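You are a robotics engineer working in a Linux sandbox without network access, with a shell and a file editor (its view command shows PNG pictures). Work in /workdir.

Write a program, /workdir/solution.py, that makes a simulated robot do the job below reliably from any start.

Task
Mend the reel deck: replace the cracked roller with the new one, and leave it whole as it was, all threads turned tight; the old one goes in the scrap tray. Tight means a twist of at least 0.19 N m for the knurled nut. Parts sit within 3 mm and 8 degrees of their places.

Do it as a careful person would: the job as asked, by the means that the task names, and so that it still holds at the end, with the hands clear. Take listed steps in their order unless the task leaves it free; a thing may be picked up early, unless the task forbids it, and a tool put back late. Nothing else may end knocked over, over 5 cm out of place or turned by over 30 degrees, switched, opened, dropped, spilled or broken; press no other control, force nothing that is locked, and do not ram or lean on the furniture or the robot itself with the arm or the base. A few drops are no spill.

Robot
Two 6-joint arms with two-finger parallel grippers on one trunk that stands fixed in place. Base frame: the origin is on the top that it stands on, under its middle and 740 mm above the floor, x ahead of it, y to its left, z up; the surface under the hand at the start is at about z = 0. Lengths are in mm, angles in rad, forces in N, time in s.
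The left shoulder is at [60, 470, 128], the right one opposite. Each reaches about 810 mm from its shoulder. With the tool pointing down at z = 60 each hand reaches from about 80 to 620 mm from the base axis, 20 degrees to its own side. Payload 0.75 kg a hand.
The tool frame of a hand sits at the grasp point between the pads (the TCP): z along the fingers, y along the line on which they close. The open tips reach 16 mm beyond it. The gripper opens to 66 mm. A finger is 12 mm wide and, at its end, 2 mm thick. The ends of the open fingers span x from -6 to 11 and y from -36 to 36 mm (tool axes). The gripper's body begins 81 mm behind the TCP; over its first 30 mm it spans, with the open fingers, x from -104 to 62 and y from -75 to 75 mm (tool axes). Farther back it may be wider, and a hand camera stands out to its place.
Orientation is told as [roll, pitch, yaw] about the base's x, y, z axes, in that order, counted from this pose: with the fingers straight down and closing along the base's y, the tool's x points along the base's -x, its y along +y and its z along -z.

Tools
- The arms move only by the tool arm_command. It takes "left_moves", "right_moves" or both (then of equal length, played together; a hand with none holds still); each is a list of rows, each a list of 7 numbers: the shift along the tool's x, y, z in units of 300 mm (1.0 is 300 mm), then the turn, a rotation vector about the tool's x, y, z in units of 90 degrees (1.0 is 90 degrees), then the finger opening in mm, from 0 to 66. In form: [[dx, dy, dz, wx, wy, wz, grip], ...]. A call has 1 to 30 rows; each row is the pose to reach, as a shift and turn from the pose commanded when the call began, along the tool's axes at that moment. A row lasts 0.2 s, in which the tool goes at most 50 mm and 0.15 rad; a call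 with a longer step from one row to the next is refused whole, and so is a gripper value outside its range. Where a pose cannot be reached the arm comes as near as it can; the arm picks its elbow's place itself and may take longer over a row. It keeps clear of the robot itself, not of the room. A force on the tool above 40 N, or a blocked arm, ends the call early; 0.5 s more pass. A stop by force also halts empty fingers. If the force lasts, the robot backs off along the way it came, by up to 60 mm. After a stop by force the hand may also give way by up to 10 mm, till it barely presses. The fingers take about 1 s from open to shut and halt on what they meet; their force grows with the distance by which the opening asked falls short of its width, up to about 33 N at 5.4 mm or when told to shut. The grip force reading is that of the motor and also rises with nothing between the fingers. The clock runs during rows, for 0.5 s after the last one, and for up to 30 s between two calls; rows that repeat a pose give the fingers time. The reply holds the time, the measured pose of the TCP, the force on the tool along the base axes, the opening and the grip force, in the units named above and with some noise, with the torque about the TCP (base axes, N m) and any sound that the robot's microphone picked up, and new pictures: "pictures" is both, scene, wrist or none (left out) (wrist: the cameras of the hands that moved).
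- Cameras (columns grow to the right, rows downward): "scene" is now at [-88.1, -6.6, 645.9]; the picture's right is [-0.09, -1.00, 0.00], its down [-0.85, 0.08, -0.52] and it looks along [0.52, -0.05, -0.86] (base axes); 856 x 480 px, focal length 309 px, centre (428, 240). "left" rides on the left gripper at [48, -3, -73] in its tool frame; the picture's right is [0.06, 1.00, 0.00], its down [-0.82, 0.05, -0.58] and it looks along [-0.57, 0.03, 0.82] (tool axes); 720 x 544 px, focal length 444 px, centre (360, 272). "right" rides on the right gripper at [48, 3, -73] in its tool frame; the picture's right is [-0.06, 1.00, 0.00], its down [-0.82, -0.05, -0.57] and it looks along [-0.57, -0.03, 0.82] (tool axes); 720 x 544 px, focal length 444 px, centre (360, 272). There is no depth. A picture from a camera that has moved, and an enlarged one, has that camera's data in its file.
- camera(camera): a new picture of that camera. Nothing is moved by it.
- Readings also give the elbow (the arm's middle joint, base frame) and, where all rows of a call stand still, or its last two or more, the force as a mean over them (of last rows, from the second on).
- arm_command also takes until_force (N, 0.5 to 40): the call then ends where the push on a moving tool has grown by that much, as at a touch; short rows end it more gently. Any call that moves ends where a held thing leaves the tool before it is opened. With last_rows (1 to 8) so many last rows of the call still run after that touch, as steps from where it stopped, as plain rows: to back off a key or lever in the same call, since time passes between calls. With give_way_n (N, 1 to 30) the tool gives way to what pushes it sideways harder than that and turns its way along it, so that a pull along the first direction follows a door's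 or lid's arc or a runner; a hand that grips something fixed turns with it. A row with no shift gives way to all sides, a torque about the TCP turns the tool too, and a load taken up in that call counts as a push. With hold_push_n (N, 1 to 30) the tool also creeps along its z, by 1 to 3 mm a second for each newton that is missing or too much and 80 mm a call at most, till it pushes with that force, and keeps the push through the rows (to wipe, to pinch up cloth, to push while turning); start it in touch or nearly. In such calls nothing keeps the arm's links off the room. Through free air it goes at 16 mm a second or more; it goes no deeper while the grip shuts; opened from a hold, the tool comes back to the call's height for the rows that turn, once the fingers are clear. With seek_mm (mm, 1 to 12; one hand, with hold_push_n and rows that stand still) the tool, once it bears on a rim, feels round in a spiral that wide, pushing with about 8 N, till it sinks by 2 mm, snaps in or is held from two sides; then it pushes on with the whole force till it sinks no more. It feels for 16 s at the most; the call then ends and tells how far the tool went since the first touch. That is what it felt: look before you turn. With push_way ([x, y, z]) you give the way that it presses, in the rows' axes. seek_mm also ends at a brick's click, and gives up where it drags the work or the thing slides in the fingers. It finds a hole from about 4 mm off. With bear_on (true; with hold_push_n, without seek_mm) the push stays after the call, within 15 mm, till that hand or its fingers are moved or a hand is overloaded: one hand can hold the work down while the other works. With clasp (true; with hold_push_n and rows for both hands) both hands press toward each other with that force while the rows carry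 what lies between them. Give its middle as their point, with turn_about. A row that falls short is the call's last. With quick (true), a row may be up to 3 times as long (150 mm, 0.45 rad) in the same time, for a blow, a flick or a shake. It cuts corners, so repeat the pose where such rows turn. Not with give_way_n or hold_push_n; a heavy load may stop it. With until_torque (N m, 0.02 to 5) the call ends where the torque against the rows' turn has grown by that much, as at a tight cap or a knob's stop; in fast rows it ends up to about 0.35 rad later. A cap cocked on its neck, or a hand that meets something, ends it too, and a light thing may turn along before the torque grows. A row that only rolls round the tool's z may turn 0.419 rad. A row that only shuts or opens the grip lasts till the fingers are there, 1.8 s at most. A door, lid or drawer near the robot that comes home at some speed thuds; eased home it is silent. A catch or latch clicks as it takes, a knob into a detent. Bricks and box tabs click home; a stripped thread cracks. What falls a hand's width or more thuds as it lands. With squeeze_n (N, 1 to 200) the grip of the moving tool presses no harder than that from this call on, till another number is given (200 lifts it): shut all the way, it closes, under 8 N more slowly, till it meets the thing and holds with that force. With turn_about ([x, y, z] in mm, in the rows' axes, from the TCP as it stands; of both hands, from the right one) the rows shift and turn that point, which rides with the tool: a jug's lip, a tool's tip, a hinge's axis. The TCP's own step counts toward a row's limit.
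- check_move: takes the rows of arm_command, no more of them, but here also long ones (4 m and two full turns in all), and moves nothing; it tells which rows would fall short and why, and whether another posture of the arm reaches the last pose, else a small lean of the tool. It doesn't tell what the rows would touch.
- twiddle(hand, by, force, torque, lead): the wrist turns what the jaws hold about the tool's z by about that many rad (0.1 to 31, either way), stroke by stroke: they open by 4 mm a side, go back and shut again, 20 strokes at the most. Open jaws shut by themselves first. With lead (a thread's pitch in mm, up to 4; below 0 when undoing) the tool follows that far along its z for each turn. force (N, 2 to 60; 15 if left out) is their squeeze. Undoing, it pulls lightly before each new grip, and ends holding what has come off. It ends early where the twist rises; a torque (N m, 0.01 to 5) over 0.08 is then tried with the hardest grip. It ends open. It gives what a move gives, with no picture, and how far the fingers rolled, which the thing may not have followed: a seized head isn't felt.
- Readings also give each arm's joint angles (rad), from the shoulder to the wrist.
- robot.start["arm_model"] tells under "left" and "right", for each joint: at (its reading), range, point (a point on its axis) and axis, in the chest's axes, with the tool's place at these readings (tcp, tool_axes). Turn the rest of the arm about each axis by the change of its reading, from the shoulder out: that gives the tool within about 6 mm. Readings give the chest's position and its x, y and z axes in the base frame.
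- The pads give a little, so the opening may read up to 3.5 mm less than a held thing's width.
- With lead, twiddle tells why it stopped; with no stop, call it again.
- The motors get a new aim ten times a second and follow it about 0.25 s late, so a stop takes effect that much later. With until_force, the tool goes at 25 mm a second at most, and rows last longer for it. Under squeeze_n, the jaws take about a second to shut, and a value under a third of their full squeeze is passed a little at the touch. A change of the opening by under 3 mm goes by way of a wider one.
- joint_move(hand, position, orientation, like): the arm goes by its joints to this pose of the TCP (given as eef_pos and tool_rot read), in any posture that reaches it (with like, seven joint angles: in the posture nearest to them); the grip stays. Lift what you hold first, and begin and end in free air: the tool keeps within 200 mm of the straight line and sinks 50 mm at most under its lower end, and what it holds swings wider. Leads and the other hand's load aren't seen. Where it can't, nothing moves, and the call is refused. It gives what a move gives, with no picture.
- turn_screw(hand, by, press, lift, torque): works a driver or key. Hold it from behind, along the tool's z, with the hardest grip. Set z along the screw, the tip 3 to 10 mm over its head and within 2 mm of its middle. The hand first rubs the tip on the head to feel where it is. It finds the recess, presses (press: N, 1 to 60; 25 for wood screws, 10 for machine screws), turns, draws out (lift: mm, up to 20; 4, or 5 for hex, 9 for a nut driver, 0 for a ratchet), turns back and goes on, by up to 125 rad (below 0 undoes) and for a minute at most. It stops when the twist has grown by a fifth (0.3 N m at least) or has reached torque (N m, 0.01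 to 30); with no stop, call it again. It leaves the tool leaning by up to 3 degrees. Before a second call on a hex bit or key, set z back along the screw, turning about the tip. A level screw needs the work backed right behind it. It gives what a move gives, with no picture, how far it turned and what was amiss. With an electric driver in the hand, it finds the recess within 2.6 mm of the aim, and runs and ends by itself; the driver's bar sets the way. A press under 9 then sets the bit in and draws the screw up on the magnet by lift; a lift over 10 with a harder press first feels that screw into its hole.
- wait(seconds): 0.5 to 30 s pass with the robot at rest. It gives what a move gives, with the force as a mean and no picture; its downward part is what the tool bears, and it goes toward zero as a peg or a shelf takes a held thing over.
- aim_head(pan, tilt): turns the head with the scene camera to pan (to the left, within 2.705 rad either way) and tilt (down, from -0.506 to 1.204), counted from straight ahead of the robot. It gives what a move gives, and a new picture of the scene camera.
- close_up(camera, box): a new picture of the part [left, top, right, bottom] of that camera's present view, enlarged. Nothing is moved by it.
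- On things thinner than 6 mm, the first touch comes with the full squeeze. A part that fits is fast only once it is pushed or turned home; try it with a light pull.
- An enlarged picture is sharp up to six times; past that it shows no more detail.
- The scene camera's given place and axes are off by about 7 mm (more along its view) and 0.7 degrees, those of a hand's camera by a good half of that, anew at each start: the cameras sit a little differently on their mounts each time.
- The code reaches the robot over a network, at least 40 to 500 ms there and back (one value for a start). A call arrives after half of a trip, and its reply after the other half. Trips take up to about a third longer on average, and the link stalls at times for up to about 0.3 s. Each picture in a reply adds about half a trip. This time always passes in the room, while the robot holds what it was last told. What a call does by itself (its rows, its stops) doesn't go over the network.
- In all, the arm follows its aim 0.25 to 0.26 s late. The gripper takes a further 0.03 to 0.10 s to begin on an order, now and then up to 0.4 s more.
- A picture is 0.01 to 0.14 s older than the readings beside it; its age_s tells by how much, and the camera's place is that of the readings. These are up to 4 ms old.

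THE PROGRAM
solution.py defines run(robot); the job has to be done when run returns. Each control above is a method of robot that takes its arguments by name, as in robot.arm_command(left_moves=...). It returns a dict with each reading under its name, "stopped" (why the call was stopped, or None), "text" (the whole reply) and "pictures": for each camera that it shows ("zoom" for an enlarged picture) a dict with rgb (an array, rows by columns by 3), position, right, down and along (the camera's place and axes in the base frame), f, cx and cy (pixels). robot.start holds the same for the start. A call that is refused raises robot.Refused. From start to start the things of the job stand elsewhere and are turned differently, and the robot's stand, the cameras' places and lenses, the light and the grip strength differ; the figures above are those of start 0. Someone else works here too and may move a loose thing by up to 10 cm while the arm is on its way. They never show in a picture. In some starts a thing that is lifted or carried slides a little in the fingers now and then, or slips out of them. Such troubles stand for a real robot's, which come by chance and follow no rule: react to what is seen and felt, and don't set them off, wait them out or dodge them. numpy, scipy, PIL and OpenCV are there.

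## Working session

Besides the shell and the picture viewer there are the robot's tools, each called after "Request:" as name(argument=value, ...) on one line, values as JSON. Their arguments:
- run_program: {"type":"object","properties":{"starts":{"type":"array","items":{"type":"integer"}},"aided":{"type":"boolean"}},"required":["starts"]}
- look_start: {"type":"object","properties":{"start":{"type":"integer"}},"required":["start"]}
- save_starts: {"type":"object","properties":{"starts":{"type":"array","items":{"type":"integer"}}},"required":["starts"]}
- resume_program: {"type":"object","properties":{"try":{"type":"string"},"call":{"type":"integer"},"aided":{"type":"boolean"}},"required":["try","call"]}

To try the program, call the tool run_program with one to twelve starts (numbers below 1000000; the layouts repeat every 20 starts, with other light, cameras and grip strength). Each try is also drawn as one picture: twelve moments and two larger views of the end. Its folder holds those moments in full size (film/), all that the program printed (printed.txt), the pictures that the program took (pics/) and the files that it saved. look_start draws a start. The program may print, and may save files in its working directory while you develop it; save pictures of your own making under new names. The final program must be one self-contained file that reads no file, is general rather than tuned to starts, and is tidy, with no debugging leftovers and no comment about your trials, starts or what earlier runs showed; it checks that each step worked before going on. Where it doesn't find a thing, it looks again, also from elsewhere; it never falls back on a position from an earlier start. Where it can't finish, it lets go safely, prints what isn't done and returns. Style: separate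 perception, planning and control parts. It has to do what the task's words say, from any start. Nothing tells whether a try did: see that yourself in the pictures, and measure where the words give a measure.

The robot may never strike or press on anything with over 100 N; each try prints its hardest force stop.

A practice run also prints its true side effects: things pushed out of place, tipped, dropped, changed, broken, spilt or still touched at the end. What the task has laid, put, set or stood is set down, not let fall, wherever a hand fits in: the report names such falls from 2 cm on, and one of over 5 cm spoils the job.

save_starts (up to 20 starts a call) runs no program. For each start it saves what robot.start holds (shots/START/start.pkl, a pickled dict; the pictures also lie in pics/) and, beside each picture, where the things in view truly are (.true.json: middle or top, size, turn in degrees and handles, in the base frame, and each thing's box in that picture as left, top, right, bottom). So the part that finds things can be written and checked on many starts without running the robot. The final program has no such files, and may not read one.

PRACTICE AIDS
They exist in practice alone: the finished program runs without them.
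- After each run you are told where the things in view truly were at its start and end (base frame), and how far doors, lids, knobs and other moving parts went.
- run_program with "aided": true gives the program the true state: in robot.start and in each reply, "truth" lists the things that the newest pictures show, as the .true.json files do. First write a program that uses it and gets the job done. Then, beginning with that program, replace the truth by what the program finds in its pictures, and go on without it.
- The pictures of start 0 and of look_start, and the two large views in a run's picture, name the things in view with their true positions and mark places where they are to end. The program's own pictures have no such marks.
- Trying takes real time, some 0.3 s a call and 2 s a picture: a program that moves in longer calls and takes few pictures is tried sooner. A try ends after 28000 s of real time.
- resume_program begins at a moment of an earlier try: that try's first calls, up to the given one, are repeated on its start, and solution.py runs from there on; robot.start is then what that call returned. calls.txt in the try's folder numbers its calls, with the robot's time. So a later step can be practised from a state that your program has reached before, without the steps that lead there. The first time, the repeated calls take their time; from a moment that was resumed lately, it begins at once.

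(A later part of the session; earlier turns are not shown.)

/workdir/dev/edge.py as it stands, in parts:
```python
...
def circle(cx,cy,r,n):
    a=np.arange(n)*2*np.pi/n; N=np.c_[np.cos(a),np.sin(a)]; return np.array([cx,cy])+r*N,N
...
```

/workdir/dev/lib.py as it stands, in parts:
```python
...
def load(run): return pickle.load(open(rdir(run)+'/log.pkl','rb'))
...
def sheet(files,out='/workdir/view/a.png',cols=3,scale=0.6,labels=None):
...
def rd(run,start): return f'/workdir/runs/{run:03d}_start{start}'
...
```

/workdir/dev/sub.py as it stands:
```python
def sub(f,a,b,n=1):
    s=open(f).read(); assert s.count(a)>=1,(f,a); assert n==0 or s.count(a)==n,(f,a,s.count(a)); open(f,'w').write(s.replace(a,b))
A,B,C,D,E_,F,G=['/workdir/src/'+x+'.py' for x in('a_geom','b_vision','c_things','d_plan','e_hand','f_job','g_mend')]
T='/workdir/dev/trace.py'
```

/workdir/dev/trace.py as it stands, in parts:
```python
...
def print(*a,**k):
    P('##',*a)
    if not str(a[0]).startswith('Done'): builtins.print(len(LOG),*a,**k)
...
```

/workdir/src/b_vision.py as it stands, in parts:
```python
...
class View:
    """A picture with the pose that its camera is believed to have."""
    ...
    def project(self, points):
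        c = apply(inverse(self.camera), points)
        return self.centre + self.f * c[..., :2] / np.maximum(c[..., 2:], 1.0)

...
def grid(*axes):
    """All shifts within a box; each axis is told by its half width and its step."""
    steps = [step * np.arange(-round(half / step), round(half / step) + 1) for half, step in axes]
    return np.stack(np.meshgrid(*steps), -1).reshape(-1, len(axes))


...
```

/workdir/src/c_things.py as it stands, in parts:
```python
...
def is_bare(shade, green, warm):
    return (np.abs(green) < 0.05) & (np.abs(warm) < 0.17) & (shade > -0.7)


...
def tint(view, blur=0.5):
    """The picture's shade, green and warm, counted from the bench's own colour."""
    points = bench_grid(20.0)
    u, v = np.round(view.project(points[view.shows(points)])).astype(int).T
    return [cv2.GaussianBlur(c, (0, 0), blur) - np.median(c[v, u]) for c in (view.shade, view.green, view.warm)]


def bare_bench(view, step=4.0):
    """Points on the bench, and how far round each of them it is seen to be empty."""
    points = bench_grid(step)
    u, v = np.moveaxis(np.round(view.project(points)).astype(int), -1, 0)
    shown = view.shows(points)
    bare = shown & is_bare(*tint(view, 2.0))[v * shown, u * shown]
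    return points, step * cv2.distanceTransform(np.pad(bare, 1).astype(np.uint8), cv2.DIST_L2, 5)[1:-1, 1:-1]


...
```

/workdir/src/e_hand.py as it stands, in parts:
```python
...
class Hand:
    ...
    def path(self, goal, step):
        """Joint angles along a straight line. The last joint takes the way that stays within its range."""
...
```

```bash
cd /workdir && sed -n '/pick right right nut/,$p' runs/016_start9/trace.txt | cut -c1-230 | head -80
```

```text
[174 t329] pick right right nut
[176 t332]   look pic21 tcp [-43.25 -76.71 179.64] Fz -7.1 deck 152/158 d[ 0.02 -0.05 0.34] 0.39deg
[176 t332]  sight -> True 80/86 80/86 (6.4s) right nut at [-41.89 -75.46 97.81] tilt 0.9 | T [328.0, -105.0, 110.0] err [ 0.1 -0.3 -0.7] yaw 124.0 tilt 0
[178 t340]   look pic22 tcp [-43.59 -76.42 148.65] Fz 5.1 deck 145/152 d[-0.04 0.38 -0.49] 0.29deg
[178 t340]  sight -> True 75/85 right nut at [-42.08 -75.38 98.24] tilt 1.1 | T [328.0, -105.0, 110.0] err [ 0. -0.2 -0.3] yaw 124.0 tilt 0
[183 t348]  pull -> True Fz -7.2
[185 t350]  look pic23 tcp [-42.3 -75.37 151.56] Fz -7.8 deck 101/105 d[-0.21 -0.24 0.12] 0.14deg held 61/62 [-0.84 -0.35 26.96] [0.3 0.7] w24.8 right nut at [-41.73 -75.6 124.59] tilt 1.3 | T [328.0, -105.0, 137.0] err [ 0.3 -0.3
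[185 t350] take right right nut
[185 t350] put_aside right right nut
[186 t350]  set_down right nut [ 128. -240. 0.] yaw 0.59
[187 t354]   >> arm_command stopped in row 9 (right hand): the held thing left the tool; the commanded pose is now the measured one
[187 t354] ## the right nut slipped out of the fingers; trying again
[188 t356] snapshot 3 trouble call 188
[188 t356] take right right nut
[188 t356]  search right nut
[194 t362]   candidates -> [array([ 304., -121., 93.]), array([ 327., -128., 63.])]
[196 t370]    look pic28 tcp [-67.85 -95.39 172.65] Fz -5.1 deck 190/194 d[ 0.43 -0.2 0.19] 0.20deg
[196 t370]   sight -> False 16/85 31/64 (6.1s) right nut at [-69.06 -96.76 93. ] tilt 0.0 | T [319.0, -124.0, 75.0] err [-18.1 -2.8 29.5] yaw -142.0 tilt 90
[198 t379]    look pic29 tcp [ -44.94 -103.56 144.92] Fz 5.5 deck 146/152 d[-0.3 -0.39 -0.33] 0.22deg
[198 t379]   sight -> False 24/86 43/83 (5.8s) right nut at [ -46.66 -103.86 62.6 ] tilt 0.0 | T [319.0, -124.0, 75.0] err [ 4.3 -9.9 -0.9] yaw -142.0 tilt 90
[204 t392]   candidates -> [array([ 304., -121., 93.]), array([ 327., -128., 63.])]
[207 t404]    look pic33 tcp [-70.13 -98.37 173.21] Fz -3.2 deck 191/193 d[0.31 0.52 0.18] 0.21deg
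[207 t404]   sight -> False 19/85 48/83 (5.9s) right nut at [-69.06 -96.76 93. ] tilt 0.0 | T [319.0, -124.0, 75.0] err [-18.1 -2.8 29.5] yaw -142.0 tilt 90
[210 t413]    look pic34 tcp [ -47.41 -105.04 141.99] Fz -3.4 deck 147/154 d[ 0.11 -0.3 0.09] 0.21deg
[210 t413]   sight -> False 23/86 41/83 (6.2s) right nut at [ -46.66 -103.86 62.6 ] tilt 0.0 | T [319.0, -124.0, 75.0] err [ 4.3 -9.9 -0.9] yaw -142.0 tilt 90
[217 t429]   candidates -> [array([ 304., -121., 93.]), array([ 327., -128., 63.])]
[220 t441]    look pic38 tcp [-70. -96.03 173.57] Fz -5.2 deck 193/195 d[-0.08 0.24 0.07] 0.25deg
[220 t441]   sight -> False 14/86 47/84 (5.9s) right nut at [-69.06 -96.76 93. ] tilt 0.0 | T [319.0, -124.0, 75.0] err [-18.1 -2.8 29.5] yaw -142.0 tilt 90
[222 t449]    look pic39 tcp [ -47.64 -103.94 142.76] Fz 5.6 deck 148/154 d[-0.35 -0.43 -0.41] 0.25deg
[222 t449]   sight -> False 22/86 43/83 (5.9s) right nut at [ -46.66 -103.86 62.6 ] tilt 0.0 | T [319.0, -124.0, 75.0] err [ 4.3 -9.9 -0.9] yaw -142.0 tilt 90
[226 t459]   candidates -> [array([ 323., -118., 63.])]
[229 t466]    look pic42 tcp [-49.26 -93.96 142.5 ] Fz 5.4 deck 158/169 d[ 0.29 0.28 -0.26] 0.10deg
[229 t466]   sight -> False 14/78 42/83 (5.1s) right nut at [-50.01 -93.08 62.6 ] tilt 0.0 | T [319.0, -124.0, 75.0] err [ 1. 0.9 -0.9] yaw -142.0 tilt 90
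[232 t476]   candidates -> []
[236 t481]   candidates -> [array([ 317., -112., 63.])]
[239 t489]    look pic46 tcp [-56.57 -88.42 143.59] Fz 5.5 deck 171/177 d[-0.6 0.14 -0.02] 0.12deg
[239 t489]   sight -> False 22/86 46/84 (5.9s) right nut at [-56.19 -87.85 62.6 ] tilt 0.0 | T [319.0, -124.0, 75.0] err [-5.2 6.1 -0.9] yaw -142.0 tilt 90
[239 t489] ## the right nut was not found; trying again
[240 t497] snapshot 4 trouble call 240
[240 t497] take right right nut
[240 t497]  search right nut
[244 t500]   candidates -> [array([ 304., -121., 93.]), array([ 327., -128., 63.])]
[246 t509]    look pic50 tcp [-69.84 -95.27 175.33] Fz -4.3 deck 193/197 d[ 0.63 -0.03 0.84] 0.26deg
[246 t509]   sight -> True 14/86 54/83 (6.1s) right nut at [-95.09 -80.97 94.56] tilt 74.5 | T [319.0, -124.0, 75.0] err [-33. 13. 22.6] yaw -142.0 tilt 90
[246 t509]  pick right right nut
[249 t518]    look pic51 tcp [-83.98 -82.22 167.71] Fz 6.9 deck 184/186 d[-0.03 0.45 -0.41] 0.17deg
[249 t518]   sight -> True 32/64 51/73 (6.1s) right nut at [-86.35 -98.24 79.32] tilt 95.9 | T [319.0, -124.0, 75.0] err [-46.8 -4.2 3.1] yaw -142.0 tilt 90
[252 t533]    look pic52 tcp [-128.07 -96.77 112.51] Fz 5.7
[252 t533]   sight -> True 52/82 right nut at [ -82.48 -106.11 68.16] tilt 101.1 | T [319.0, -124.0, 75.0] err [-42.8 -11.8 -9.1] yaw -142.0 tilt 90
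[254 t535]    look pic53 tcp [-125.36 -105.36 99.01] Fz 4.9
[254 t535]   sight -> False 53/83 right nut at [ -82.48 -106.11 68.16] tilt 101.1 | T [319.0, -124.0, 75.0] err [-42.8 -11.8 -9.1] yaw -142.0 tilt 90
[254 t535] ## the right nut is not where it was seen; trying again
[255 t539] snapshot 5 trouble call 255
[255 t539] take right right nut
[255 t539]  search right nut
[260 t546]   candidates -> [array([ 304., -121., 93.]), array([ 327., -128., 63.])]
[262 t554]    look pic57 tcp [-67.98 -96.31 173.27] Fz -5.8 deck 180/183 d[ 0.09 -0.3 0.35] 0.12deg
[262 t554]   sight -> False 18/85 55/108 (6.2s) right nut at [-69.06 -96.76 93. ] tilt 0.0 | T [319.0, -124.0, 75.0] err [-18.1 -2.8 29.5] yaw -142.0 tilt 90
[264 t563]    look pic58 tcp [ -47.77 -104.72 143.57] Fz 5.5 deck 147/152 d[-0.1 -0.63 -0.4 ] 0.28deg
[264 t563]   sight -> False 23/86 35/83 (6.2s) right nut at [ -46.66 -103.86 62.6 ] tilt 0.0 | T [319.0, -124.0, 75.0] err [ 4.3 -9.9 -0.9] yaw -142.0 tilt 90
[270 t577]   candidates -> [array([ 304., -121., 93.]), array([ 327., -128., 63.])]
[273 t588]    look pic62 tcp [-68.13 -95.99 174.16] Fz -3.8 deck 177/181 d[0.24 0.66 0.59] 0.35deg
[273 t588]   sight -> False 15/85 43/82 (6.1s) right nut at [-69.06 -96.76 93. ] tilt 0.0 | T [319.0, -124.0, 75.0] err [-18.1 -2.8 29.5] yaw -142.0 tilt 90
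[275 t596]    look pic63 tcp [ -45.96 -105.27 143.72] Fz 5.5 deck 144/150 d[-0.23 -0.3 -0.54] 0.29deg
[275 t596]   sight -> False 21/86 24/63 (6.2s) right nut at [ -46.66 -103.86 62.6 ] tilt 0.0 | T [319.0, -124.0, 75.0] err [ 4.3 -9.9 -0.9] yaw -142.0 tilt 90
[282 t613]   candidates -> [array([ 327., -128., 63.]), array([ 304., -121., 93.])]
[286 t626]    look pic67 tcp [ -46.39 -104.73 142.29] Fz 5.7 deck 140/150 d[ 0.07 -0.26 -0.23] 0.06deg
[286 t626]   sight -> False 22/86 43/83 (6.2s) right nut at [ -46.66 -103.86 62.6 ] tilt 0.0 | T [319.0, -124.0, 75.0] err [ 4.3 -9.9 -0.9] yaw -142.0 tilt 90
[289 t636]    look pic68 tcp [-68.42 -95.97 172.72] Fz 3.1 deck 178/182 d[-0.13 0.19 0.14] 0.25deg
[289 t636]   sight -> False 16/85 46/85 (6.1s) right nut at [-69.06 -96.76 93. ] tilt 0.0 | T [319.0, -124.0, 75.0] err [-18.1 -2.8 29.5] yaw -142.0 tilt 90
[295 t644]   candidates -> [array([247., -88., 5.]), array([ 326., -124., 63.]), array([ 389., -230., 5.]), array([ 365., -276., 5.])]
[298 t659]    look pic74 tcp [-126.66 -63.02 86.32] Fz 4.5
[298 t659]   sight -> True 9/73 47/76 (5.5s) right nut at [-102.47 -81.96 41.09] tilt 110.9 | T [319.0, -124.0, 75.0] err [-62.2 12.2 -38. ] yaw -142.0 tilt 90
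[298 t659] ## neither hand can get at the right nut; trying again
[299 t668] snapshot 6 trouble call 299
[299 t668] take right right nut
[299 t668]  search right nut
[304 t674]   candidates -> [array([ 304., -121., 93.]), array([ 327., -128., 63.])]
[306 t682]    look pic78 tcp [-70.05 -96.31 171.58] Fz -5.5 deck 183/186 d[-0.32 0.35 0.25] 0.15deg
[306 t682]   sight -> False 18/85 48/83 (6.3s) right nut at [-69.06 -96.76 93. ] tilt 0.0 | T [319.0, -124.0, 75.0] err [-18.1 -2.8 29.5] yaw -142.0 tilt 90
```

```bash
cd /workdir && cat > dev/v1.py <<'EOF'
exec(open('/workdir/dev/lib.py').read())
def pics(run,start):
    fs=sorted(glob.glob(rd(run,start)+'/pics/*.png'),key=lambda f:int(os.path.basename(f).split('_')[0]))
    return [None]+[f for f in fs if not os.path.basename(f).startswith('000_')]
if __name__=='__main__':
    run,start,scale,cols=int(sys.argv[1]),int(sys.argv[2]),float(sys.argv[3]),int(sys.argv[4]); F=pics(run,start)
    sheet([F[int(k)] for k in sys.argv[5:]],cols=cols,scale=scale,labels=['p'+k for k in sys.argv[5:]])
EOF
python3 dev/v1.py 16 9 0.9 2 25 28 29 42; cp view/a.png view/b.png; python3 dev/v1.py 16 5 0.9 2 17 18 21 23
python3 - <<'EOF'
import pickle
for s in (5,):
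    L=pickle.load(open(f'/workdir/runs/016_start{s}/log.pkl','rb'))
    last=None
    for n,name,kw,r in L[80:]:
        t=[(x['centre'],x['tilt']) for x in r.get('truth',[]) if x['name']=='knurled nut']
        if t!=last: print(n,name,t,r.get('left_eef_pos'))
        last=t
EOF
```

```text
81 arm_command [([278.0, 95.0, 121.0], 1), ([278.0, -55.0, 104.0], 0)] [277.9, 98.1, 134.3]
82 arm_command [([279.0, 96.0, 137.0], 1), ([278.0, -55.0, 104.0], 0)] [278.1, 98.7, 150.1]
85 arm_command [([183.0, 419.0, 13.0], 90), ([278.0, -55.0, 104.0], 0)] [172.9, 205.1, 159.5]
86 arm_command [([13.0, 673.0, 13.0], 90), ([278.0, -55.0, 104.0], 0)] [173.7, 204.3, 159.4]
87 joint_move [([-4.0, 697.0, 13.0], 90), ([278.0, -55.0, 104.0], 0)] [173.6, 204.3, 159.4]
```

View /workdir/view/b.png

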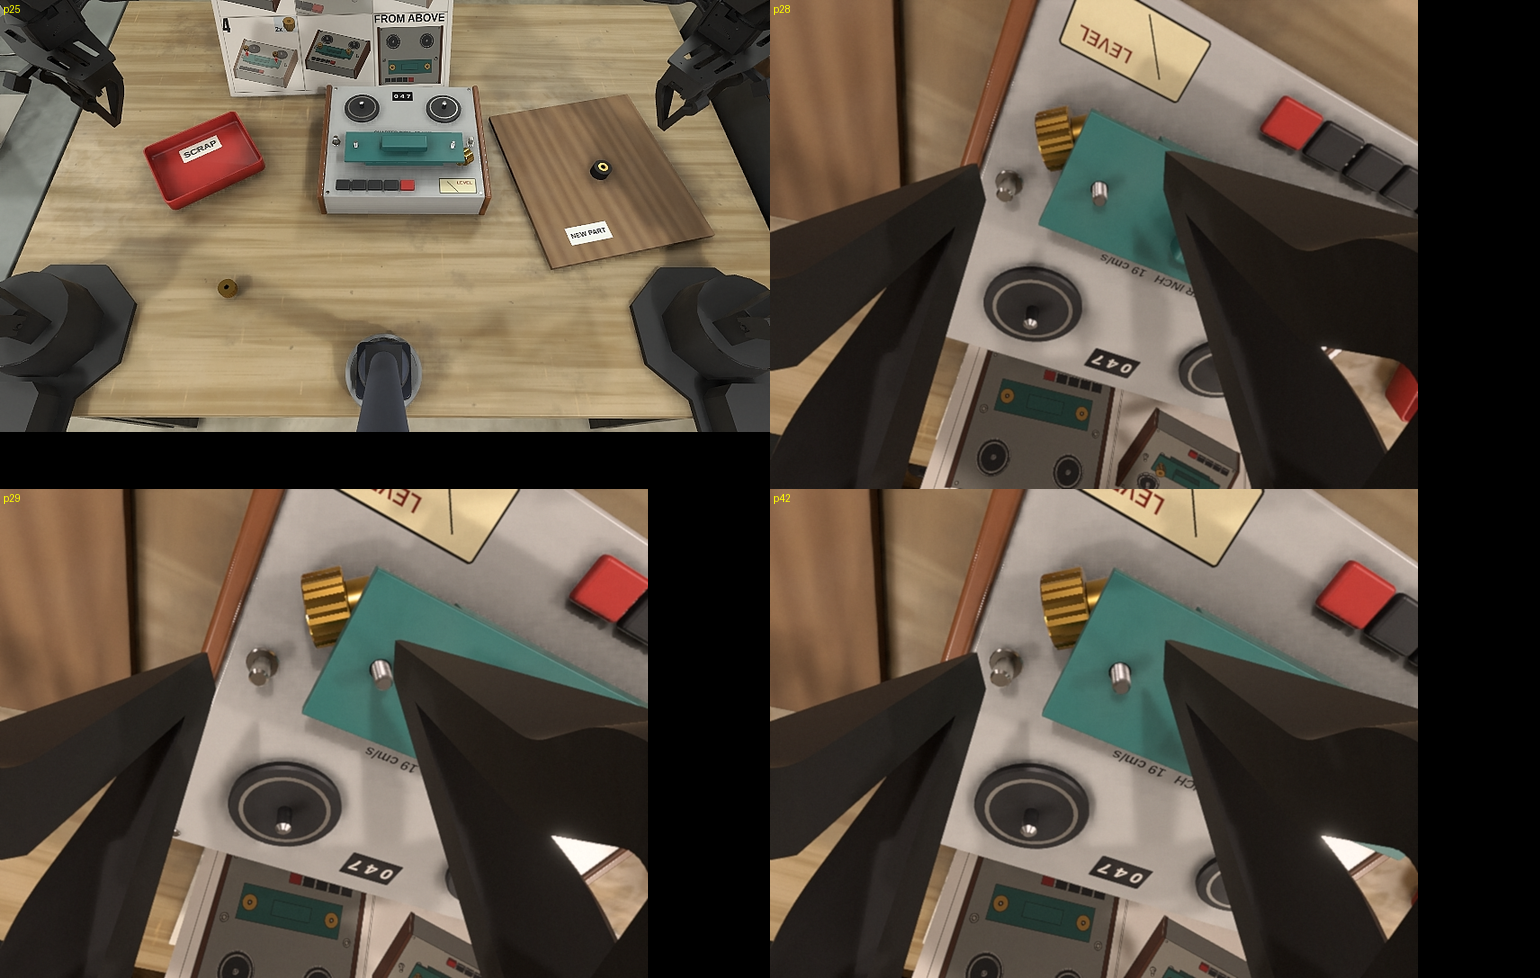

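View /workdir/view/a.png

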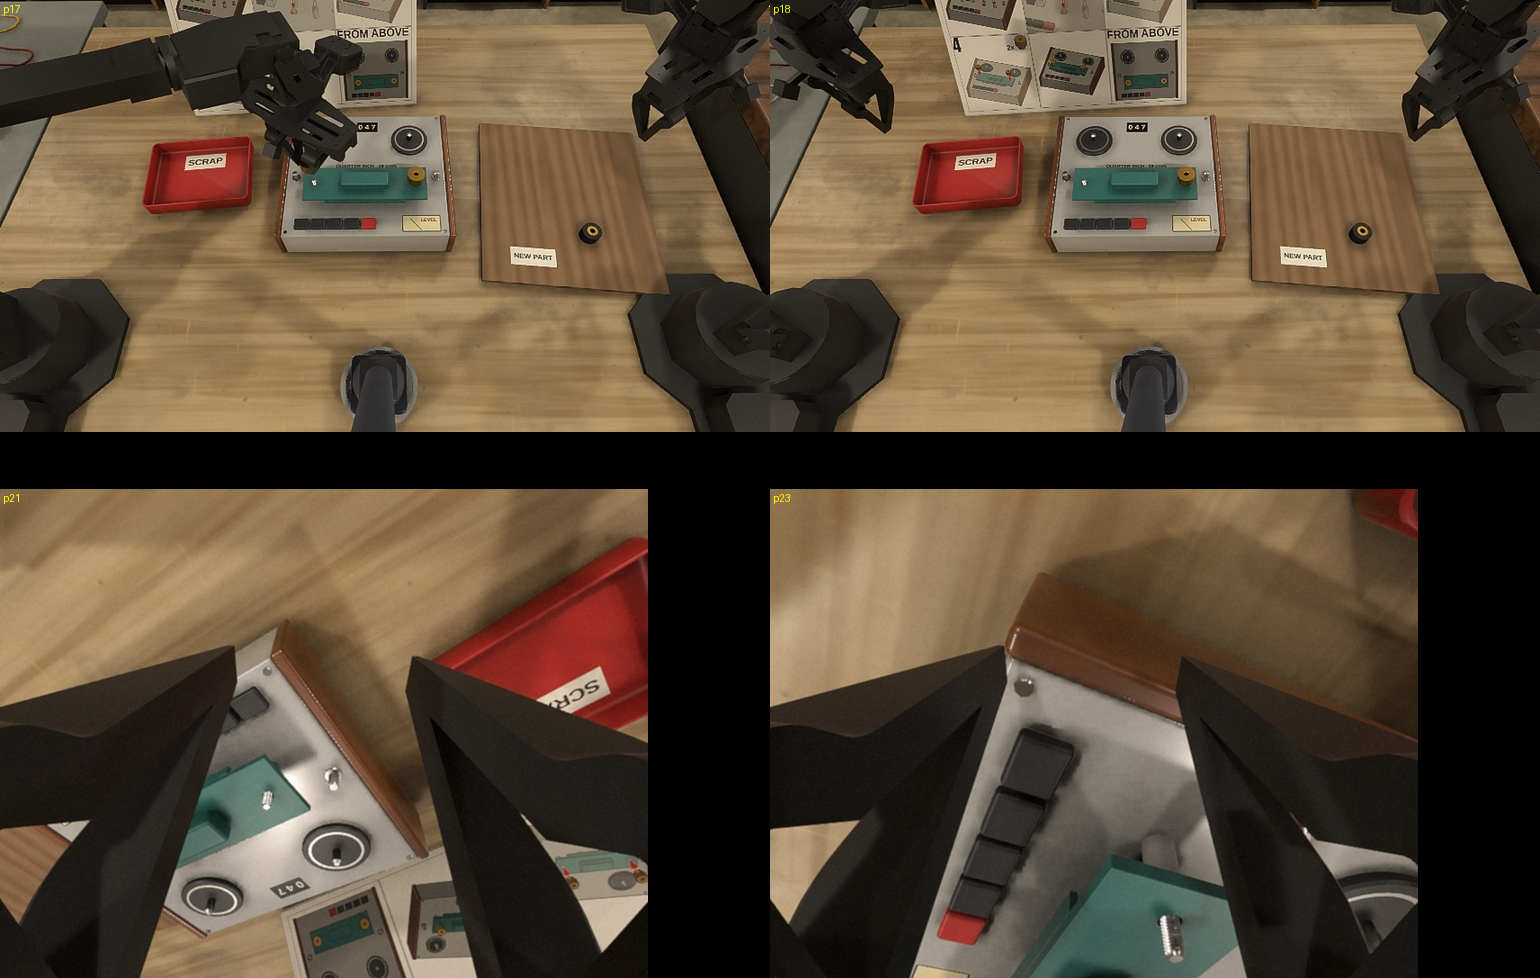

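```bash
cd /workdir && cat > dev/slips.py <<'EOF'
import pickle,glob,sys,numpy as np
for d in sorted(sum([glob.glob(f'/workdir/runs/{int(r):03d}_start*') for r in sys.argv[1:]],[])):
    try: L=pickle.load(open(d+'/log.pkl','rb'))
    except Exception: continue
    dk=[t for x in L for t in x[3].get('truth',[]) if t['name']=='portable reel deck']
    if not dk: continue
    dk=np.array([*dk[0]['centre'][:2],0])
    for i,(n,name,kw,r) in enumerate(L):
        if 'left the tool' in r['text']:
            side='left' if 'left_moves' in kw else 'right'
            prev=[x[3] for x in L[:i] if 'truth' in x[3]][-1]
            print(d[14:],n,side,'hand from',np.round(prev[side+'_eef_pos']-dk),'to',np.round(r[side+'_eef_pos']-dk),[l[:24] for l in r['text'].split('\n') if 'heard' in l or 'stopped' in l])
            for x in [x for x in L[i:i+7] if 'truth' in x[3]][:4:3]:
                print('      ',x[3].get('clock'),[(t['name'][:5],(t['centre']-dk).tolist(),t['tilt']) for t in x[3]['truth'] if t['name'] in('knurled nut',)])
EOF
python3 dev/slips.py 11 13 16
```

```text
Traceback (most recent call last):
  File "/workdir/dev/slips.py", line 12, in <module>
    print(d[14:],n,side,'hand from',np.round(prev[side+'_eef_pos']-dk),'to',np.round(r[side+'_eef_pos']-dk),[l[:24] for l in r['text'].split('\n') if 'heard' in l or 'stopped' in l])
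                                             ~~~~^^^^^^^^^^^^^^^^^
KeyError: 'right_eef_pos'
```

```bash
cd /workdir && grep -n -B14 -A10 "not where it was seen" runs/016_start1/trace.txt | cut -c1-250; echo; grep -n -B16 -A8 "does not run down" runs/016_start13/trace.txt | cut -c1-220; echo; grep -n -B6 -A6 "no free spot" runs/016_start13/trace.txt | cut -c1-220
```

```text
140-[362 t542]  look pic64 tcp [-42.64 2.03 137.69] Fz -5.6 deck 236/272 d[ 0.18 -0. -0.36] 0.18deg held 44/58 [-1.61 -0.22 32.29] [-0.2 0.2] w23.2 cover at [-42.75 0.24 105.41] tilt 0.1 | T [327.0, 20.0, 119.0] err [ 0.3 0.3 -0.1] yaw -90.0 tilt 0
141-[370 t549]  watch_cover -> deck 237/272 cover 72/84 range 1.0025 d [-0.02 0.08 -0.37] rot [ 0.26 0.08 -0.01] cover at [-41.48 -0.11 95.95] tilt 0.3 | T [328.0, 20.0, 110.0] err [ 0.5 -0.2 -0.5] yaw -90.0 tilt 0
142-[370 t549]  look pic66 tcp [-41.26 1.62 128.01] Fz -2.2 deck 237/272 d[-0.02 0.18 -0.38] 0.19deg held 42/58 [-1.67 -0.28 32.06] [-0.4 0.2] w23.2 cover at [-41.48 -0.11 95.95] tilt 0.3 | T [328.0, 20.0, 110.0] err [ 0.5 -0.2 -0.5] yaw -90.0 tilt 0
143-[373 t552]  watch_cover -> deck 224/272 cover 72/84 range 1.0025 d [-0.17 0.07 0.46] rot [ 0.08 -0.11 -0.03] cover at [-42.27 0.31 87.16] tilt 0.1 | T [327.0, 20.0, 101.0] err [ 0.7 0.3 -0.3] yaw -90.0 tilt 0
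144-[373 t552]  look pic68 tcp [-42.19 2.13 119.47] Fz 2.2 deck 224/272 d[-0.13 0.02 0.46] 0.14deg held 43/59 [-1.74 -0.15 32.32] [-0.2 0. ] w23.2 cover at [-42.27 0.31 87.16] tilt 0.1 | T [327.0, 20.0, 101.0] err [ 0.7 0.3 -0.3] yaw -90.0 tilt 0
145-[374 t555]  let_go left
146-[377 t558]   look pic69 tcp [-43.14 1.99 151.3 ] Fz -6.9 deck 77/95 d[0.05 1.57 1.72] 0.58deg
147-[377 t558]  sight -> True 64/77 cover at [-42.08 0.29 80.37] tilt 0.2 | T [328.0, 19.0, 94.0] err [-0.1 1.3 -0.1] yaw -90.0 tilt 0
148-[377 t558] snapshot 7 fit_cover call 377
149-[377 t558] ## Done: fit the cover.
150-[379 t563] take right right nut
151-[379 t563]  pick right right nut
152-[383 t570]    look pic70 tcp [-235.97 -252.07 80.24] Fz 6.5
153-[383 t570]   sight -> False 5/81 14/63 (6.0s) right nut at [-235.34 -251.9 -0.6 ] tilt 0.8 | T [69.0, -184.0, 12.0] err [ 65.5 -48. -1.1] yaw 114.0 tilt 0
154:[383 t570] ## the right nut is not where it was seen; trying again
155-[384 t579] snapshot 8 trouble call 384
156-[384 t579] take right right nut
157-[384 t579]  search right nut
158-[388 t584]   candidates -> [array([ 66., -193., 5.])]
159-[391 t593]    look pic73 tcp [-302.56 -204.71 85.14] Fz 4.9
160-[391 t593]   sight -> True 83/86 83/86 (6.3s) right nut at [-290.52 -206.78 1.27] tilt 0.6 | T [69.0, -184.0, 12.0] err [10.4 -2.9 0.8] yaw 114.0 tilt 0
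161-[391 t593]  pick right right nut
162-[393 t600]    look pic74 tcp [-291.05 -206.52 81.04] Fz 3.8
163-[393 t600]   sight -> True 85/86 85/86 (6.2s) right nut at [-291.28 -206.61 1.01] tilt 0.6 | T [69.0, -184.0, 12.0] err [ 9.6 -2.7 0.5] yaw 114.0 tilt 0
164-[395 t608]    look pic75 tcp [-291.16 -205.32 53.94] Fz 6.0

246-[554 t878]  >> arm_command stopped in row 6 (left hand): the torque grew by the amount asked; the commanded pose is now the measured one
247-[555 t880] stroke -> False wrist -0.84 Mz -0.11 w 24.9 tcp [ 0.37 -0.58 25.56] [([278.0, 45.0, 104.0], 112.0)]
248-[559 t882]  look pic98 tcp [-41.58 74.94 127.31] Fz -5.7 deck 121/144 d[-0.15 0.11 -0.05] 0.09deg
249-[559 t882] sight -> True 51/85 left nut at [-41.63 74.46 94.99] tilt 0.6 | T [278.0, 45.0, 104.0] err [ 0.3 -0.6 2.5] yaw 112.0 tilt 0
250-[565 t891]  >> arm_command stopped in row 2 (left hand): the torque grew by the amount asked; the commanded pose is now the measured one
251-[566 t892] stroke -> False wrist -2.48 Mz -0.11 w 24.9 tcp [ 0.21 0.54 27.41] [([278.0, 45.0, 104.0], 120.0)]
252-[570 t896]  look pic99 tcp [-41.7 75.51 129.11] Fz -6.1 deck 119/145 d[ 0.09 0.07 -0.1 ] 0.09deg
253-[570 t896] sight -> True 60/85 left nut at [-41.73 74.46 94.91] tilt 0.2 | T [278.0, 45.0, 104.0] err [ 0.2 -0.6 2.4] yaw 120.0 tilt 0
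254-[575 t903]  >> arm_command stopped in row 3 (left hand): the torque grew by the amount asked; the commanded pose is now the measured one
255-[576 t904] stroke -> False wrist -2.33 Mz -0.16 w 24.9 tcp [ 0.6 0.31 26.11] [([278.0, 45.0, 104.0], 111.0)]
256-[581 t909]  look pic100 tcp [-42.42 74.21 127.93] Fz -2.5 deck 118/142 d[-0.23 -0.2 -0.29] 0.12deg
257-[581 t909] sight -> True 53/85 left nut at [-41.58 74.5 94.8 ] tilt 0.8 | T [278.0, 45.0, 104.0] err [ 0.3 -0.6 2.3] yaw 111.0 tilt 0
258-[589 t919]  >> arm_command stopped in row 2 (left hand): the torque grew by the amount asked; the commanded pose is now the measured one
259-[590 t920] stroke -> False wrist -2.46 Mz -0.05 w 25.2 tcp [ 0.37 -0.49 27.03] [([278.0, 45.0, 104.0], 119.0)]
260-[597 t928]  look pic101 tcp [-41.43 74.3 129.12] Fz -1.7 deck 118/141 d[ 0.19 -0.02 0.29] 0.02deg
261-[597 t928] sight -> True 53/85 left nut at [-41.44 74.38 94.85] tilt 0.6 | T [278.0, 45.0, 104.0] err [ 0.4 -0.7 2.4] yaw 119.0 tilt 0
262:[597 t928] ## the left nut does not run down; trying again
263-[598 t930] snapshot 10 trouble call 598
264-[600 t931] look pic102 tcp [-41.81 76.02 154.41] Fz 2.4 deck 139/156 d[ 0.03 0.33 -0.01] 0.26deg
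265-[604 t934]  look pic103 tcp [-41.81 74.06 127.85] Fz -3.4 deck 118/142 d[-0.21 -0.36 0.25] 0.25deg
266-[604 t934] sight -> True 53/85 left nut at [-41.74 74.5 94.63] tilt 1.1 | T [278.0, 45.0, 104.0] err [ 0.4 -0.7 2.1] yaw 119.0 tilt 0
267-[609 t941]  >> arm_command stopped in row 3 (left hand): the torque grew by the amount asked; the commanded pose is now the measured one
268-[610 t942] stroke -> False wrist -2.38 Mz -0.09 w 25.2 tcp [-0.01 0.16 25.05] [([278.0, 45.0, 104.0], 114.0)]
269-[616 t948]  look pic104 tcp [-42.23 74.74 126.71] Fz -3.7 deck 117/142 d[ 0.08 -0.11 -0.24] 0.07deg
270-[616 t948] sight -> True 52/85 left nut at [-41.8 74.43 94.63] tilt 1.2 | T [278.0, 45.0, 104.0] err [ 0.4 -0.7 2.1] yaw 114.0 tilt 0

87-[206 t350]   sight -> True 92/104 92/104 (2.8s) cracked roller at [-41.83 -25.02 65.57] tilt 0.4 | T [278.0, -55.0, 75.0] err [ 0.1 -0. -0.4] yaw -90.0 tilt 0
88-[210 t358]    look pic36 tcp [-41.57 -24.83 115.13] Fz 4.5 deck 76/79 d[0.26 0.13 0.49] 0.37deg
89-[210 t358]   sight -> True 85/104 cracked roller at [-41.5 -24.9 66.35] tilt 0.5 | T [278.0, -55.0, 75.0] err [0.4 0. 0.3] yaw -90.0 tilt 0
90-[214 t363]   pull -> True Fz -6.6
91-[216 t365]   look pic37 tcp [-41.87 -24.38 115.78] Fz -8.2 deck 57/60 d[0. 0.14 0.16] 0.06deg held 73/78 [ 0.04 -0.14 22.38] [-2.1 0.4] w28.6 cracked roller at [-41.82 -24.47 93.4 ] tilt 1.9 | T [278.0, -55.0, 102.0] 
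92-[216 t365]  put_aside right cracked roller
93:[217 t365] ## there is no free spot for the cracked roller; trying again
94-[218 t368] snapshot 5 trouble call 218
95-[218 t368] take left cracked roller
96-[218 t368]  put_aside right cracked roller
97-[219 t368]   set_down cracked roller [128. 80. 0.] yaw 0.98
98-[222 t374]    look pic40 tcp [-204.9 104.3 38.18] Fz 4.3 held 75/79 [ 0.04 -0.14 22.42] [-2.2 0.4] w28.6 cracked roller at [-204.41 105.02 15.78] tilt 0.1 | T [115.0, 74.0, 24.0] err [0.6 1. 0.8] yaw -34.0 tilt 2
99-[224 t377]    let_go right
```

```bash
cd /workdir && sed -i "s/prev=\[x\[3\] for x in L\[:i\] if 'truth' in x\[3\]\]\[-1\]/prev=[x[3] for x in L[:i] if 'left_eef_pos' in x[3]][-1]/" dev/slips.py && python3 dev/slips.py 11 13 16; sed -n '/Done: take off the right/,$p' runs/016_start14/trace.txt | cut -c1-200 | head -30
```

```text
013_start3 173 right hand from [-38. -76. 150.] to [-160. -183.  164.] ['stopped in row 10 (right']
       287.2 [('knurl', [-244.0, 220.0, 12.0], 0), ('knurl', [-214.0, -62.0, 12.0], 180)]
       293.6 [('knurl', [-244.0, 220.0, 12.0], 0), ('knurl', [-214.0, -62.0, 12.0], 180)]
013_start9 181 right hand from [-42. -80. 150.] to [-192. -183.  160.] ['heard: thud', 'stopped in row 11 (right']
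       337.1 [('knurl', [-248.0, 263.0, 12.0], 0), ('knurl', [-113.0, -171.0, 12.0], 180)]
       343.5 [('knurl', [-248.0, 263.0, 12.0], 0), ('knurl', [-113.0, -171.0, 12.0], 180)]
016_start14 95 left hand from [-42.  71. 132.] to [-42.  71. 149.] ['stopped in row 6 (left h']
       146.1 [('knurl', [-42.0, 75.0, 110.0], 0), ('knurl', [-42.0, -75.0, 104.0], 0)]
       151.6 [('knurl', [-42.0, 75.0, 110.0], 0), ('knurl', [-42.0, -75.0, 104.0], 0)]
016_start15 167 right hand from [-44. -70. 156.] to [-156. -139.  159.] ['stopped in row 8 (right ']
       273.7 [('knurl', [-237.0, 285.0, 12.0], 0), ('knurl', [-96.0, -107.0, 74.0], 0)]
       278.7 [('knurl', [-237.0, 285.0, 12.0], 0), ('knurl', [-96.0, -107.0, 74.0], 0)]
016_start5 85 left hand from [-42.  79. 150.] to [-147.  185.  160.] ['heard: thud', 'stopped in row 9 (left h']
       164.2 [('knurl', [-137.0, 399.0, 13.0], 90), ('knurl', [-42.0, -75.0, 104.0], 0)]
       171.2 [('knurl', [-324.0, 677.0, 13.0], 90), ('knurl', [-42.0, -75.0, 104.0], 0)]
016_start9 187 right hand from [-42. -79. 152.] to [-157. -157.  162.] ['stopped in row 9 (right ']
       354.5 [('knurl', [-248.0, 262.0, 12.0], 0), ('knurl', [-50.0, -94.0, 75.0], 90)]
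       360.7 [('knurl', [-248.0, 262.0, 12.0], 0), ('knurl', [-51.0, -94.0, 75.0], 90)]
[236 t377] ## Done: take off the right nut.
[236 t377] take left cover
[238 t385]  pick left cover
[245 t394]    look pic40 tcp [-39.1 0.84 166.33] Fz -7.1 deck 117/124 d[1.7 0.61 0.58] 0.67deg
[245 t394]   sight -> True 77/88 (5.4s) 77/88 (5.4s) cover at [-41.95 -1.39 79.79] tilt 0.7 | T [278.0, 20.0, 94.0] err [ 0. -1.6 -0.7] yaw -90.0 tilt 0
[247 t400]    look pic41 tcp [-40.81 -2.31 136.92] Fz 6.7 deck 76/96 d[-0.2 0.15 -0.41] 0.33deg
[247 t400]   sight -> True 65/77 cover at [-42.03 0.28 80.37] tilt 0.2 | T [278.0, 20.0, 94.0] err [-0.1 0.3 -0.1] yaw -90.0 tilt 0
[252 t406]   pull -> True Fz -8.2
[255 t408]   watch_cover -> deck 222/272 cover 65/84 range 1.0025 d [ 0.5 -0.38 0.11] rot [ 0. -0.27 -0.55] cover at [-40.66 0.68 108.15] tilt 0.3 | T [279.0, 20.0, 122.0] err [ 0.3 0.7 -0.4] yaw -91.
[255 t408]   look pic43 tcp [-40.69 1.07 139.03] Fz -9.0 deck 222/272 d[ 0.41 -0.22 0.1 ] 0.34deg held 48/57 [-0.32 -0.21 30.88] [-0.1 0.2] w23.1 cover at [-40.66 0.68 108.15] tilt 0.3 | T [279.0, 20.
[255 t408] put_aside left cover
[256 t408] ## there is no free spot for the cover; trying again
[257 t411] snapshot 6 trouble call 257
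[257 t411] take left cover
[257 t411] put_aside left cover
[258 t411] ## there is no free spot for the cover; trying again
[258 t411] snapshot 7 trouble call 258
[258 t411] take left cover
[258 t411] put_aside left cover
[259 t411] ## there is no free spot for the cover; trying again
[259 t411] snapshot 8 trouble call 259
[259 t411] take left cover
[259 t411] put_aside left cover
[260 t411] ## there is no free spot for the cover; trying again
[260 t411] snapshot 9 trouble call 260
[260 t411] take left cover
[260 t411] put_aside left cover
[261 t411] snapshot 10 trouble call 261
[261 t411] snapshot 11 trouble call 261
[261 t411] put_aside left cover
```

```bash
cd /workdir && cat > dev/v2.py <<'EOF'
__name__='x'
exec(open('/workdir/dev/v1.py').read())
ims=[]
for run,start,k in ((16,14,44),(16,14,45),(16,13,38),(16,13,39)):
    S=pickle.load(open(rd(run,start)+'/snaps.pkl','rb'))[0]
    v=View(pic(pics(run,start)[k])); v.camera=S['scene_error']@v.told
    pts,room=bare_bench(v)
    im=v.rgb.copy(); sh,gr,wa=tint(v,2.0); bad=~is_bare(sh,gr,wa); im[bad]=(0.5*im[bad]+(0,0,120)).astype(np.uint8)
    for p in pts[room>42]: cv2.circle(im,tuple(np.round(v.project(p)).astype(int)),1,(0,255,0),-1)
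    ims.append(im)
sheet(ims,cols=2,scale=0.95)
EOF
python3 dev/v2.py
```

```text
(no output)
```

View /workdir/view/a.png

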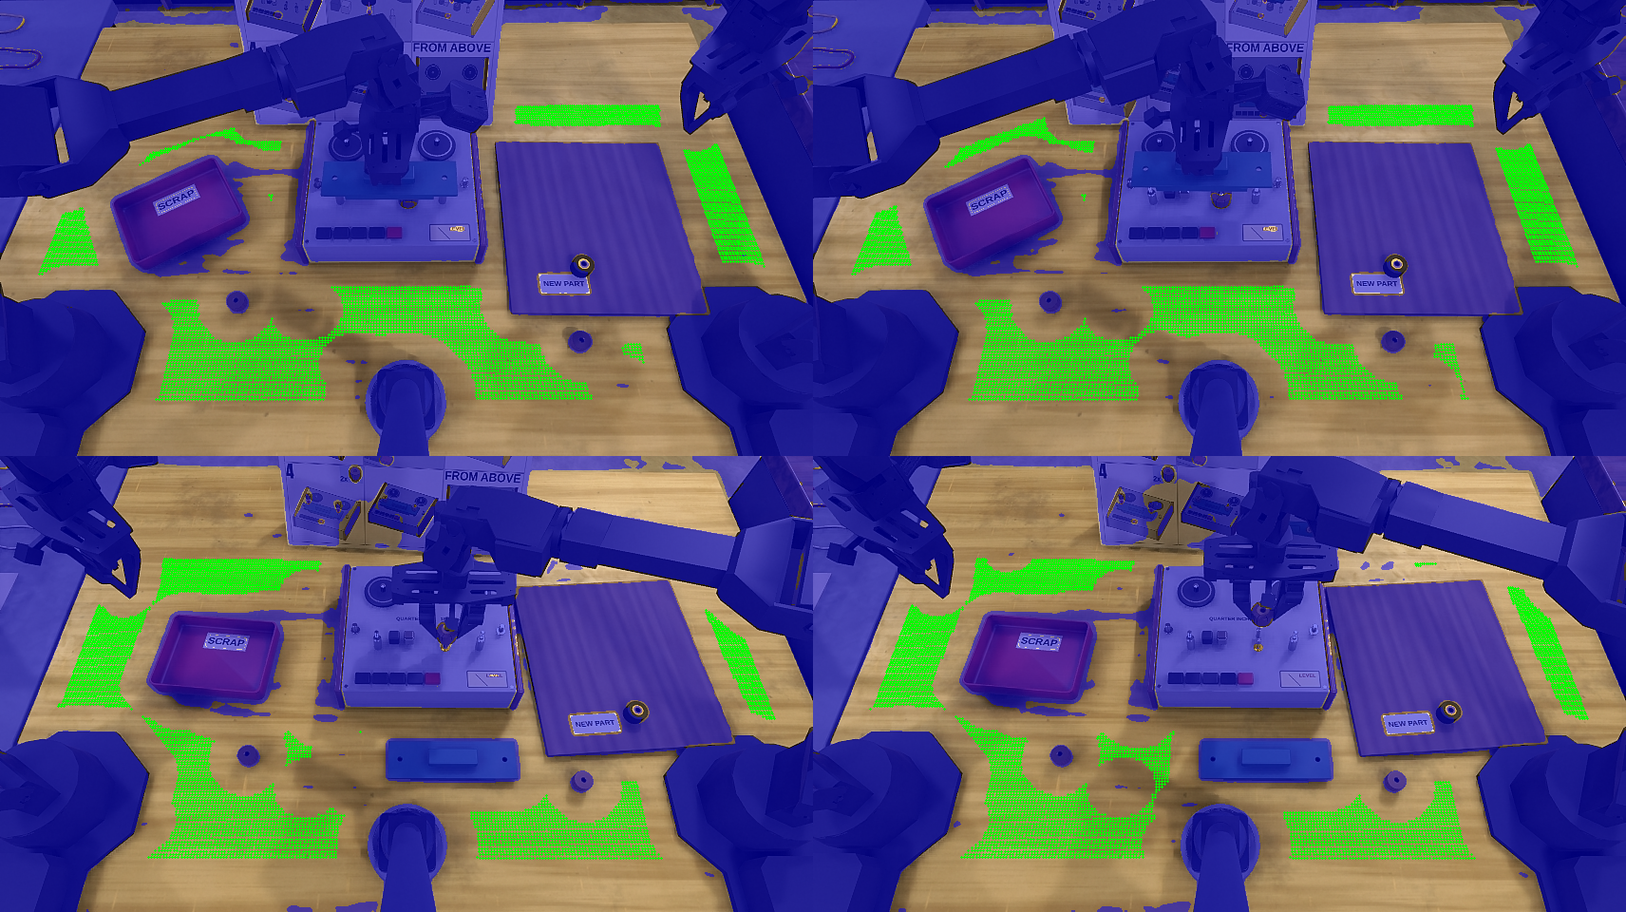

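```bash
cd /workdir && cat > dev/v3.py <<'EOF'
__name__='x'
exec(open('/workdir/dev/v1.py').read())
np.set_printoptions(precision=2)
for start in (1,3,5,8,9,13,14,15,16,17,18,19):
    S=pickle.load(open(rd(16,start)+'/snaps.pkl','rb'))[0]; L=pickle.load(open(rd(16,start)+'/log.pkl','rb'))
    bd=[t for x in L for t in x[3].get('truth',[]) if t['name']=='spares board'][0]
    F=[f for f in pics(16,start)[1:] if 'zoom' in f]
    vs=[View(pic(f)) for f in F]; vs=[v for v in vs if v.f<700][1:5]
    B=[];W=[]
    for v in vs:
        v.camera=S['scene_error']@v.told; T=np.array(tint(v,2.0))
        g=grid((35,4),(60,4),(0,1)); dk=S['deck'][:3,3]
        pts=np.array([(x,y,0) for x in np.arange(70,dk[0]-125,4) for y in np.arange(-150,150,4)])
        u,w=np.round(v.project(pts)).astype(int).T; B.append(T[:,w,u])
        u,w=np.round(v.project(np.array(bd['centre'])+(60,0,0)+g)).astype(int).T; W.append(T[:,w,u])
    print(start,'bench',np.percentile(B[0],[0.2,50,99.8],axis=1).T.ravel(),'board',np.percentile(W[0],[5,50,95],axis=1).T.ravel())
EOF
python3 dev/v3.py
```

```text
1 bench [-0.29  0.14  0.28 -0.05 -0.    0.02 -0.07  0.02  0.1 ] board [-0.1  -0.05  0.   -0.09 -0.08 -0.07  0.08  0.09  0.11]
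3 bench [-0.28  0.14  0.26 -0.05 -0.01  0.02 -0.05  0.03  0.11] board [-0.12 -0.07 -0.02 -0.09 -0.08 -0.06  0.09  0.11  0.12]
5 bench [-0.37  0.14  0.27 -0.06 -0.    0.02 -0.03  0.02  0.09] board [-0.14 -0.09 -0.03 -0.1  -0.09 -0.08  0.08  0.1   0.11]
8 bench [-0.35  0.1   0.26 -0.05 -0.01  0.02 -0.04  0.03  0.11] board [-0.25 -0.19 -0.05 -0.1  -0.09 -0.08  0.08  0.09  0.11]
9 bench [-0.27  0.12  0.23 -0.05 -0.01  0.01 -0.04  0.02  0.11] board [-0.37 -0.19 -0.09 -0.1  -0.09 -0.07  0.06  0.1   0.11]
13 bench [-0.43  0.08  0.26 -0.06 -0.01  0.05 -0.18  0.03  0.12] board [-0.11 -0.05  0.01 -0.1  -0.08 -0.07  0.08  0.1   0.11]
14 bench [-0.29  0.12  0.27 -0.04 -0.01  0.01 -0.03  0.03  0.1 ] board [-0.12 -0.07 -0.02 -0.1  -0.09 -0.08  0.09  0.11  0.13]
15 bench [-0.23  0.14  0.26 -0.04 -0.    0.02 -0.05  0.02  0.11] board [-0.31 -0.12 -0.05 -0.09 -0.08 -0.07  0.08  0.09  0.11]
16 bench [-0.37  0.11  0.27 -0.04 -0.    0.02 -0.05  0.02  0.09] board [-0.1  -0.05  0.01 -0.1  -0.08 -0.07  0.07  0.09  0.11]
17 bench [-0.26  0.12  0.26 -0.05 -0.    0.02 -0.06  0.02  0.11] board [-0.25 -0.1  -0.03 -0.09 -0.08 -0.07  0.07  0.08  0.1 ]
18 bench [-0.28  0.13  0.25 -0.05 -0.    0.02 -0.04  0.02  0.12] board [-0.22 -0.11 -0.05 -0.1  -0.09 -0.08  0.08  0.1   0.12]
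19 bench [-0.27  0.17  0.33 -0.05  0.    0.02 -0.09 -0.01  0.1 ] board [-0.17 -0.07  0.03 -0.09 -0.08 -0.07  0.05  0.07  0.08]
```

```bash
cd /workdir && python3 - <<'EOF'
exec(open('dev/sub.py').read())
sub(C,"return (np.abs(green) < 0.05) & (np.abs(warm) < 0.17) & (shade > -0.7)","return (np.abs(green - 0.1 * shade) < 0.055) & (np.abs(warm) < 0.19) & (shade > -0.8)")
sub(C,'''    bare = shown & is_bare(*tint(view, 2.0))[v * shown, u * shown]
    return points, step * cv2.distanceTransform(np.pad(bare, 1).astype(np.uint8), cv2.DIST_L2, 5)[1:-1, 1:-1]
''','''    bare = (shown & is_bare(*tint(view, 2.0))[v * shown, u * shown]).astype(np.uint8)
    bare = cv2.morphologyEx(bare, cv2.MORPH_CLOSE, np.ones((3, 3)))
    return points, step * cv2.distanceTransform(np.pad(bare, 1), cv2.DIST_L2, 5)[1:-1, 1:-1]
''')
EOF
cat > dev/v2.py <<'EOF'
__name__='x'
exec(open('/workdir/dev/v1.py').read())
ims=[]
for run,start in [(16,s) for s in (1,3,8,13,14,15,16,17,18,19)]+[(13,2),(13,4),(13,6),(13,7),(13,10),(13,11)]:
    S=pickle.load(open(rd(run,start)+'/snaps.pkl','rb'))[0]
    vs=[View(pic(f)) for f in pics(run,start)[1:] if 'zoom' in f]; vs=[v for v in vs if v.f<700]
    v=vs[-1 if start==14 else min(5,len(vs)-1)]; v.camera=S['scene_error']@v.told
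    pts,room=bare_bench(v)
    im=v.rgb.copy(); sh,gr,wa=tint(v,2.0); bad=~is_bare(sh,gr,wa); im[bad]=(0.5*im[bad]+(0,0,120)).astype(np.uint8)
    for p in pts[room>42]: cv2.circle(im,tuple(np.round(v.project(p)).astype(int)),1,(0,255,0),-1)
    ims.append(im)
sheet(ims,cols=4,scale=0.55)
EOF
python3 dev/v2.py
```

```text
(no output)
```

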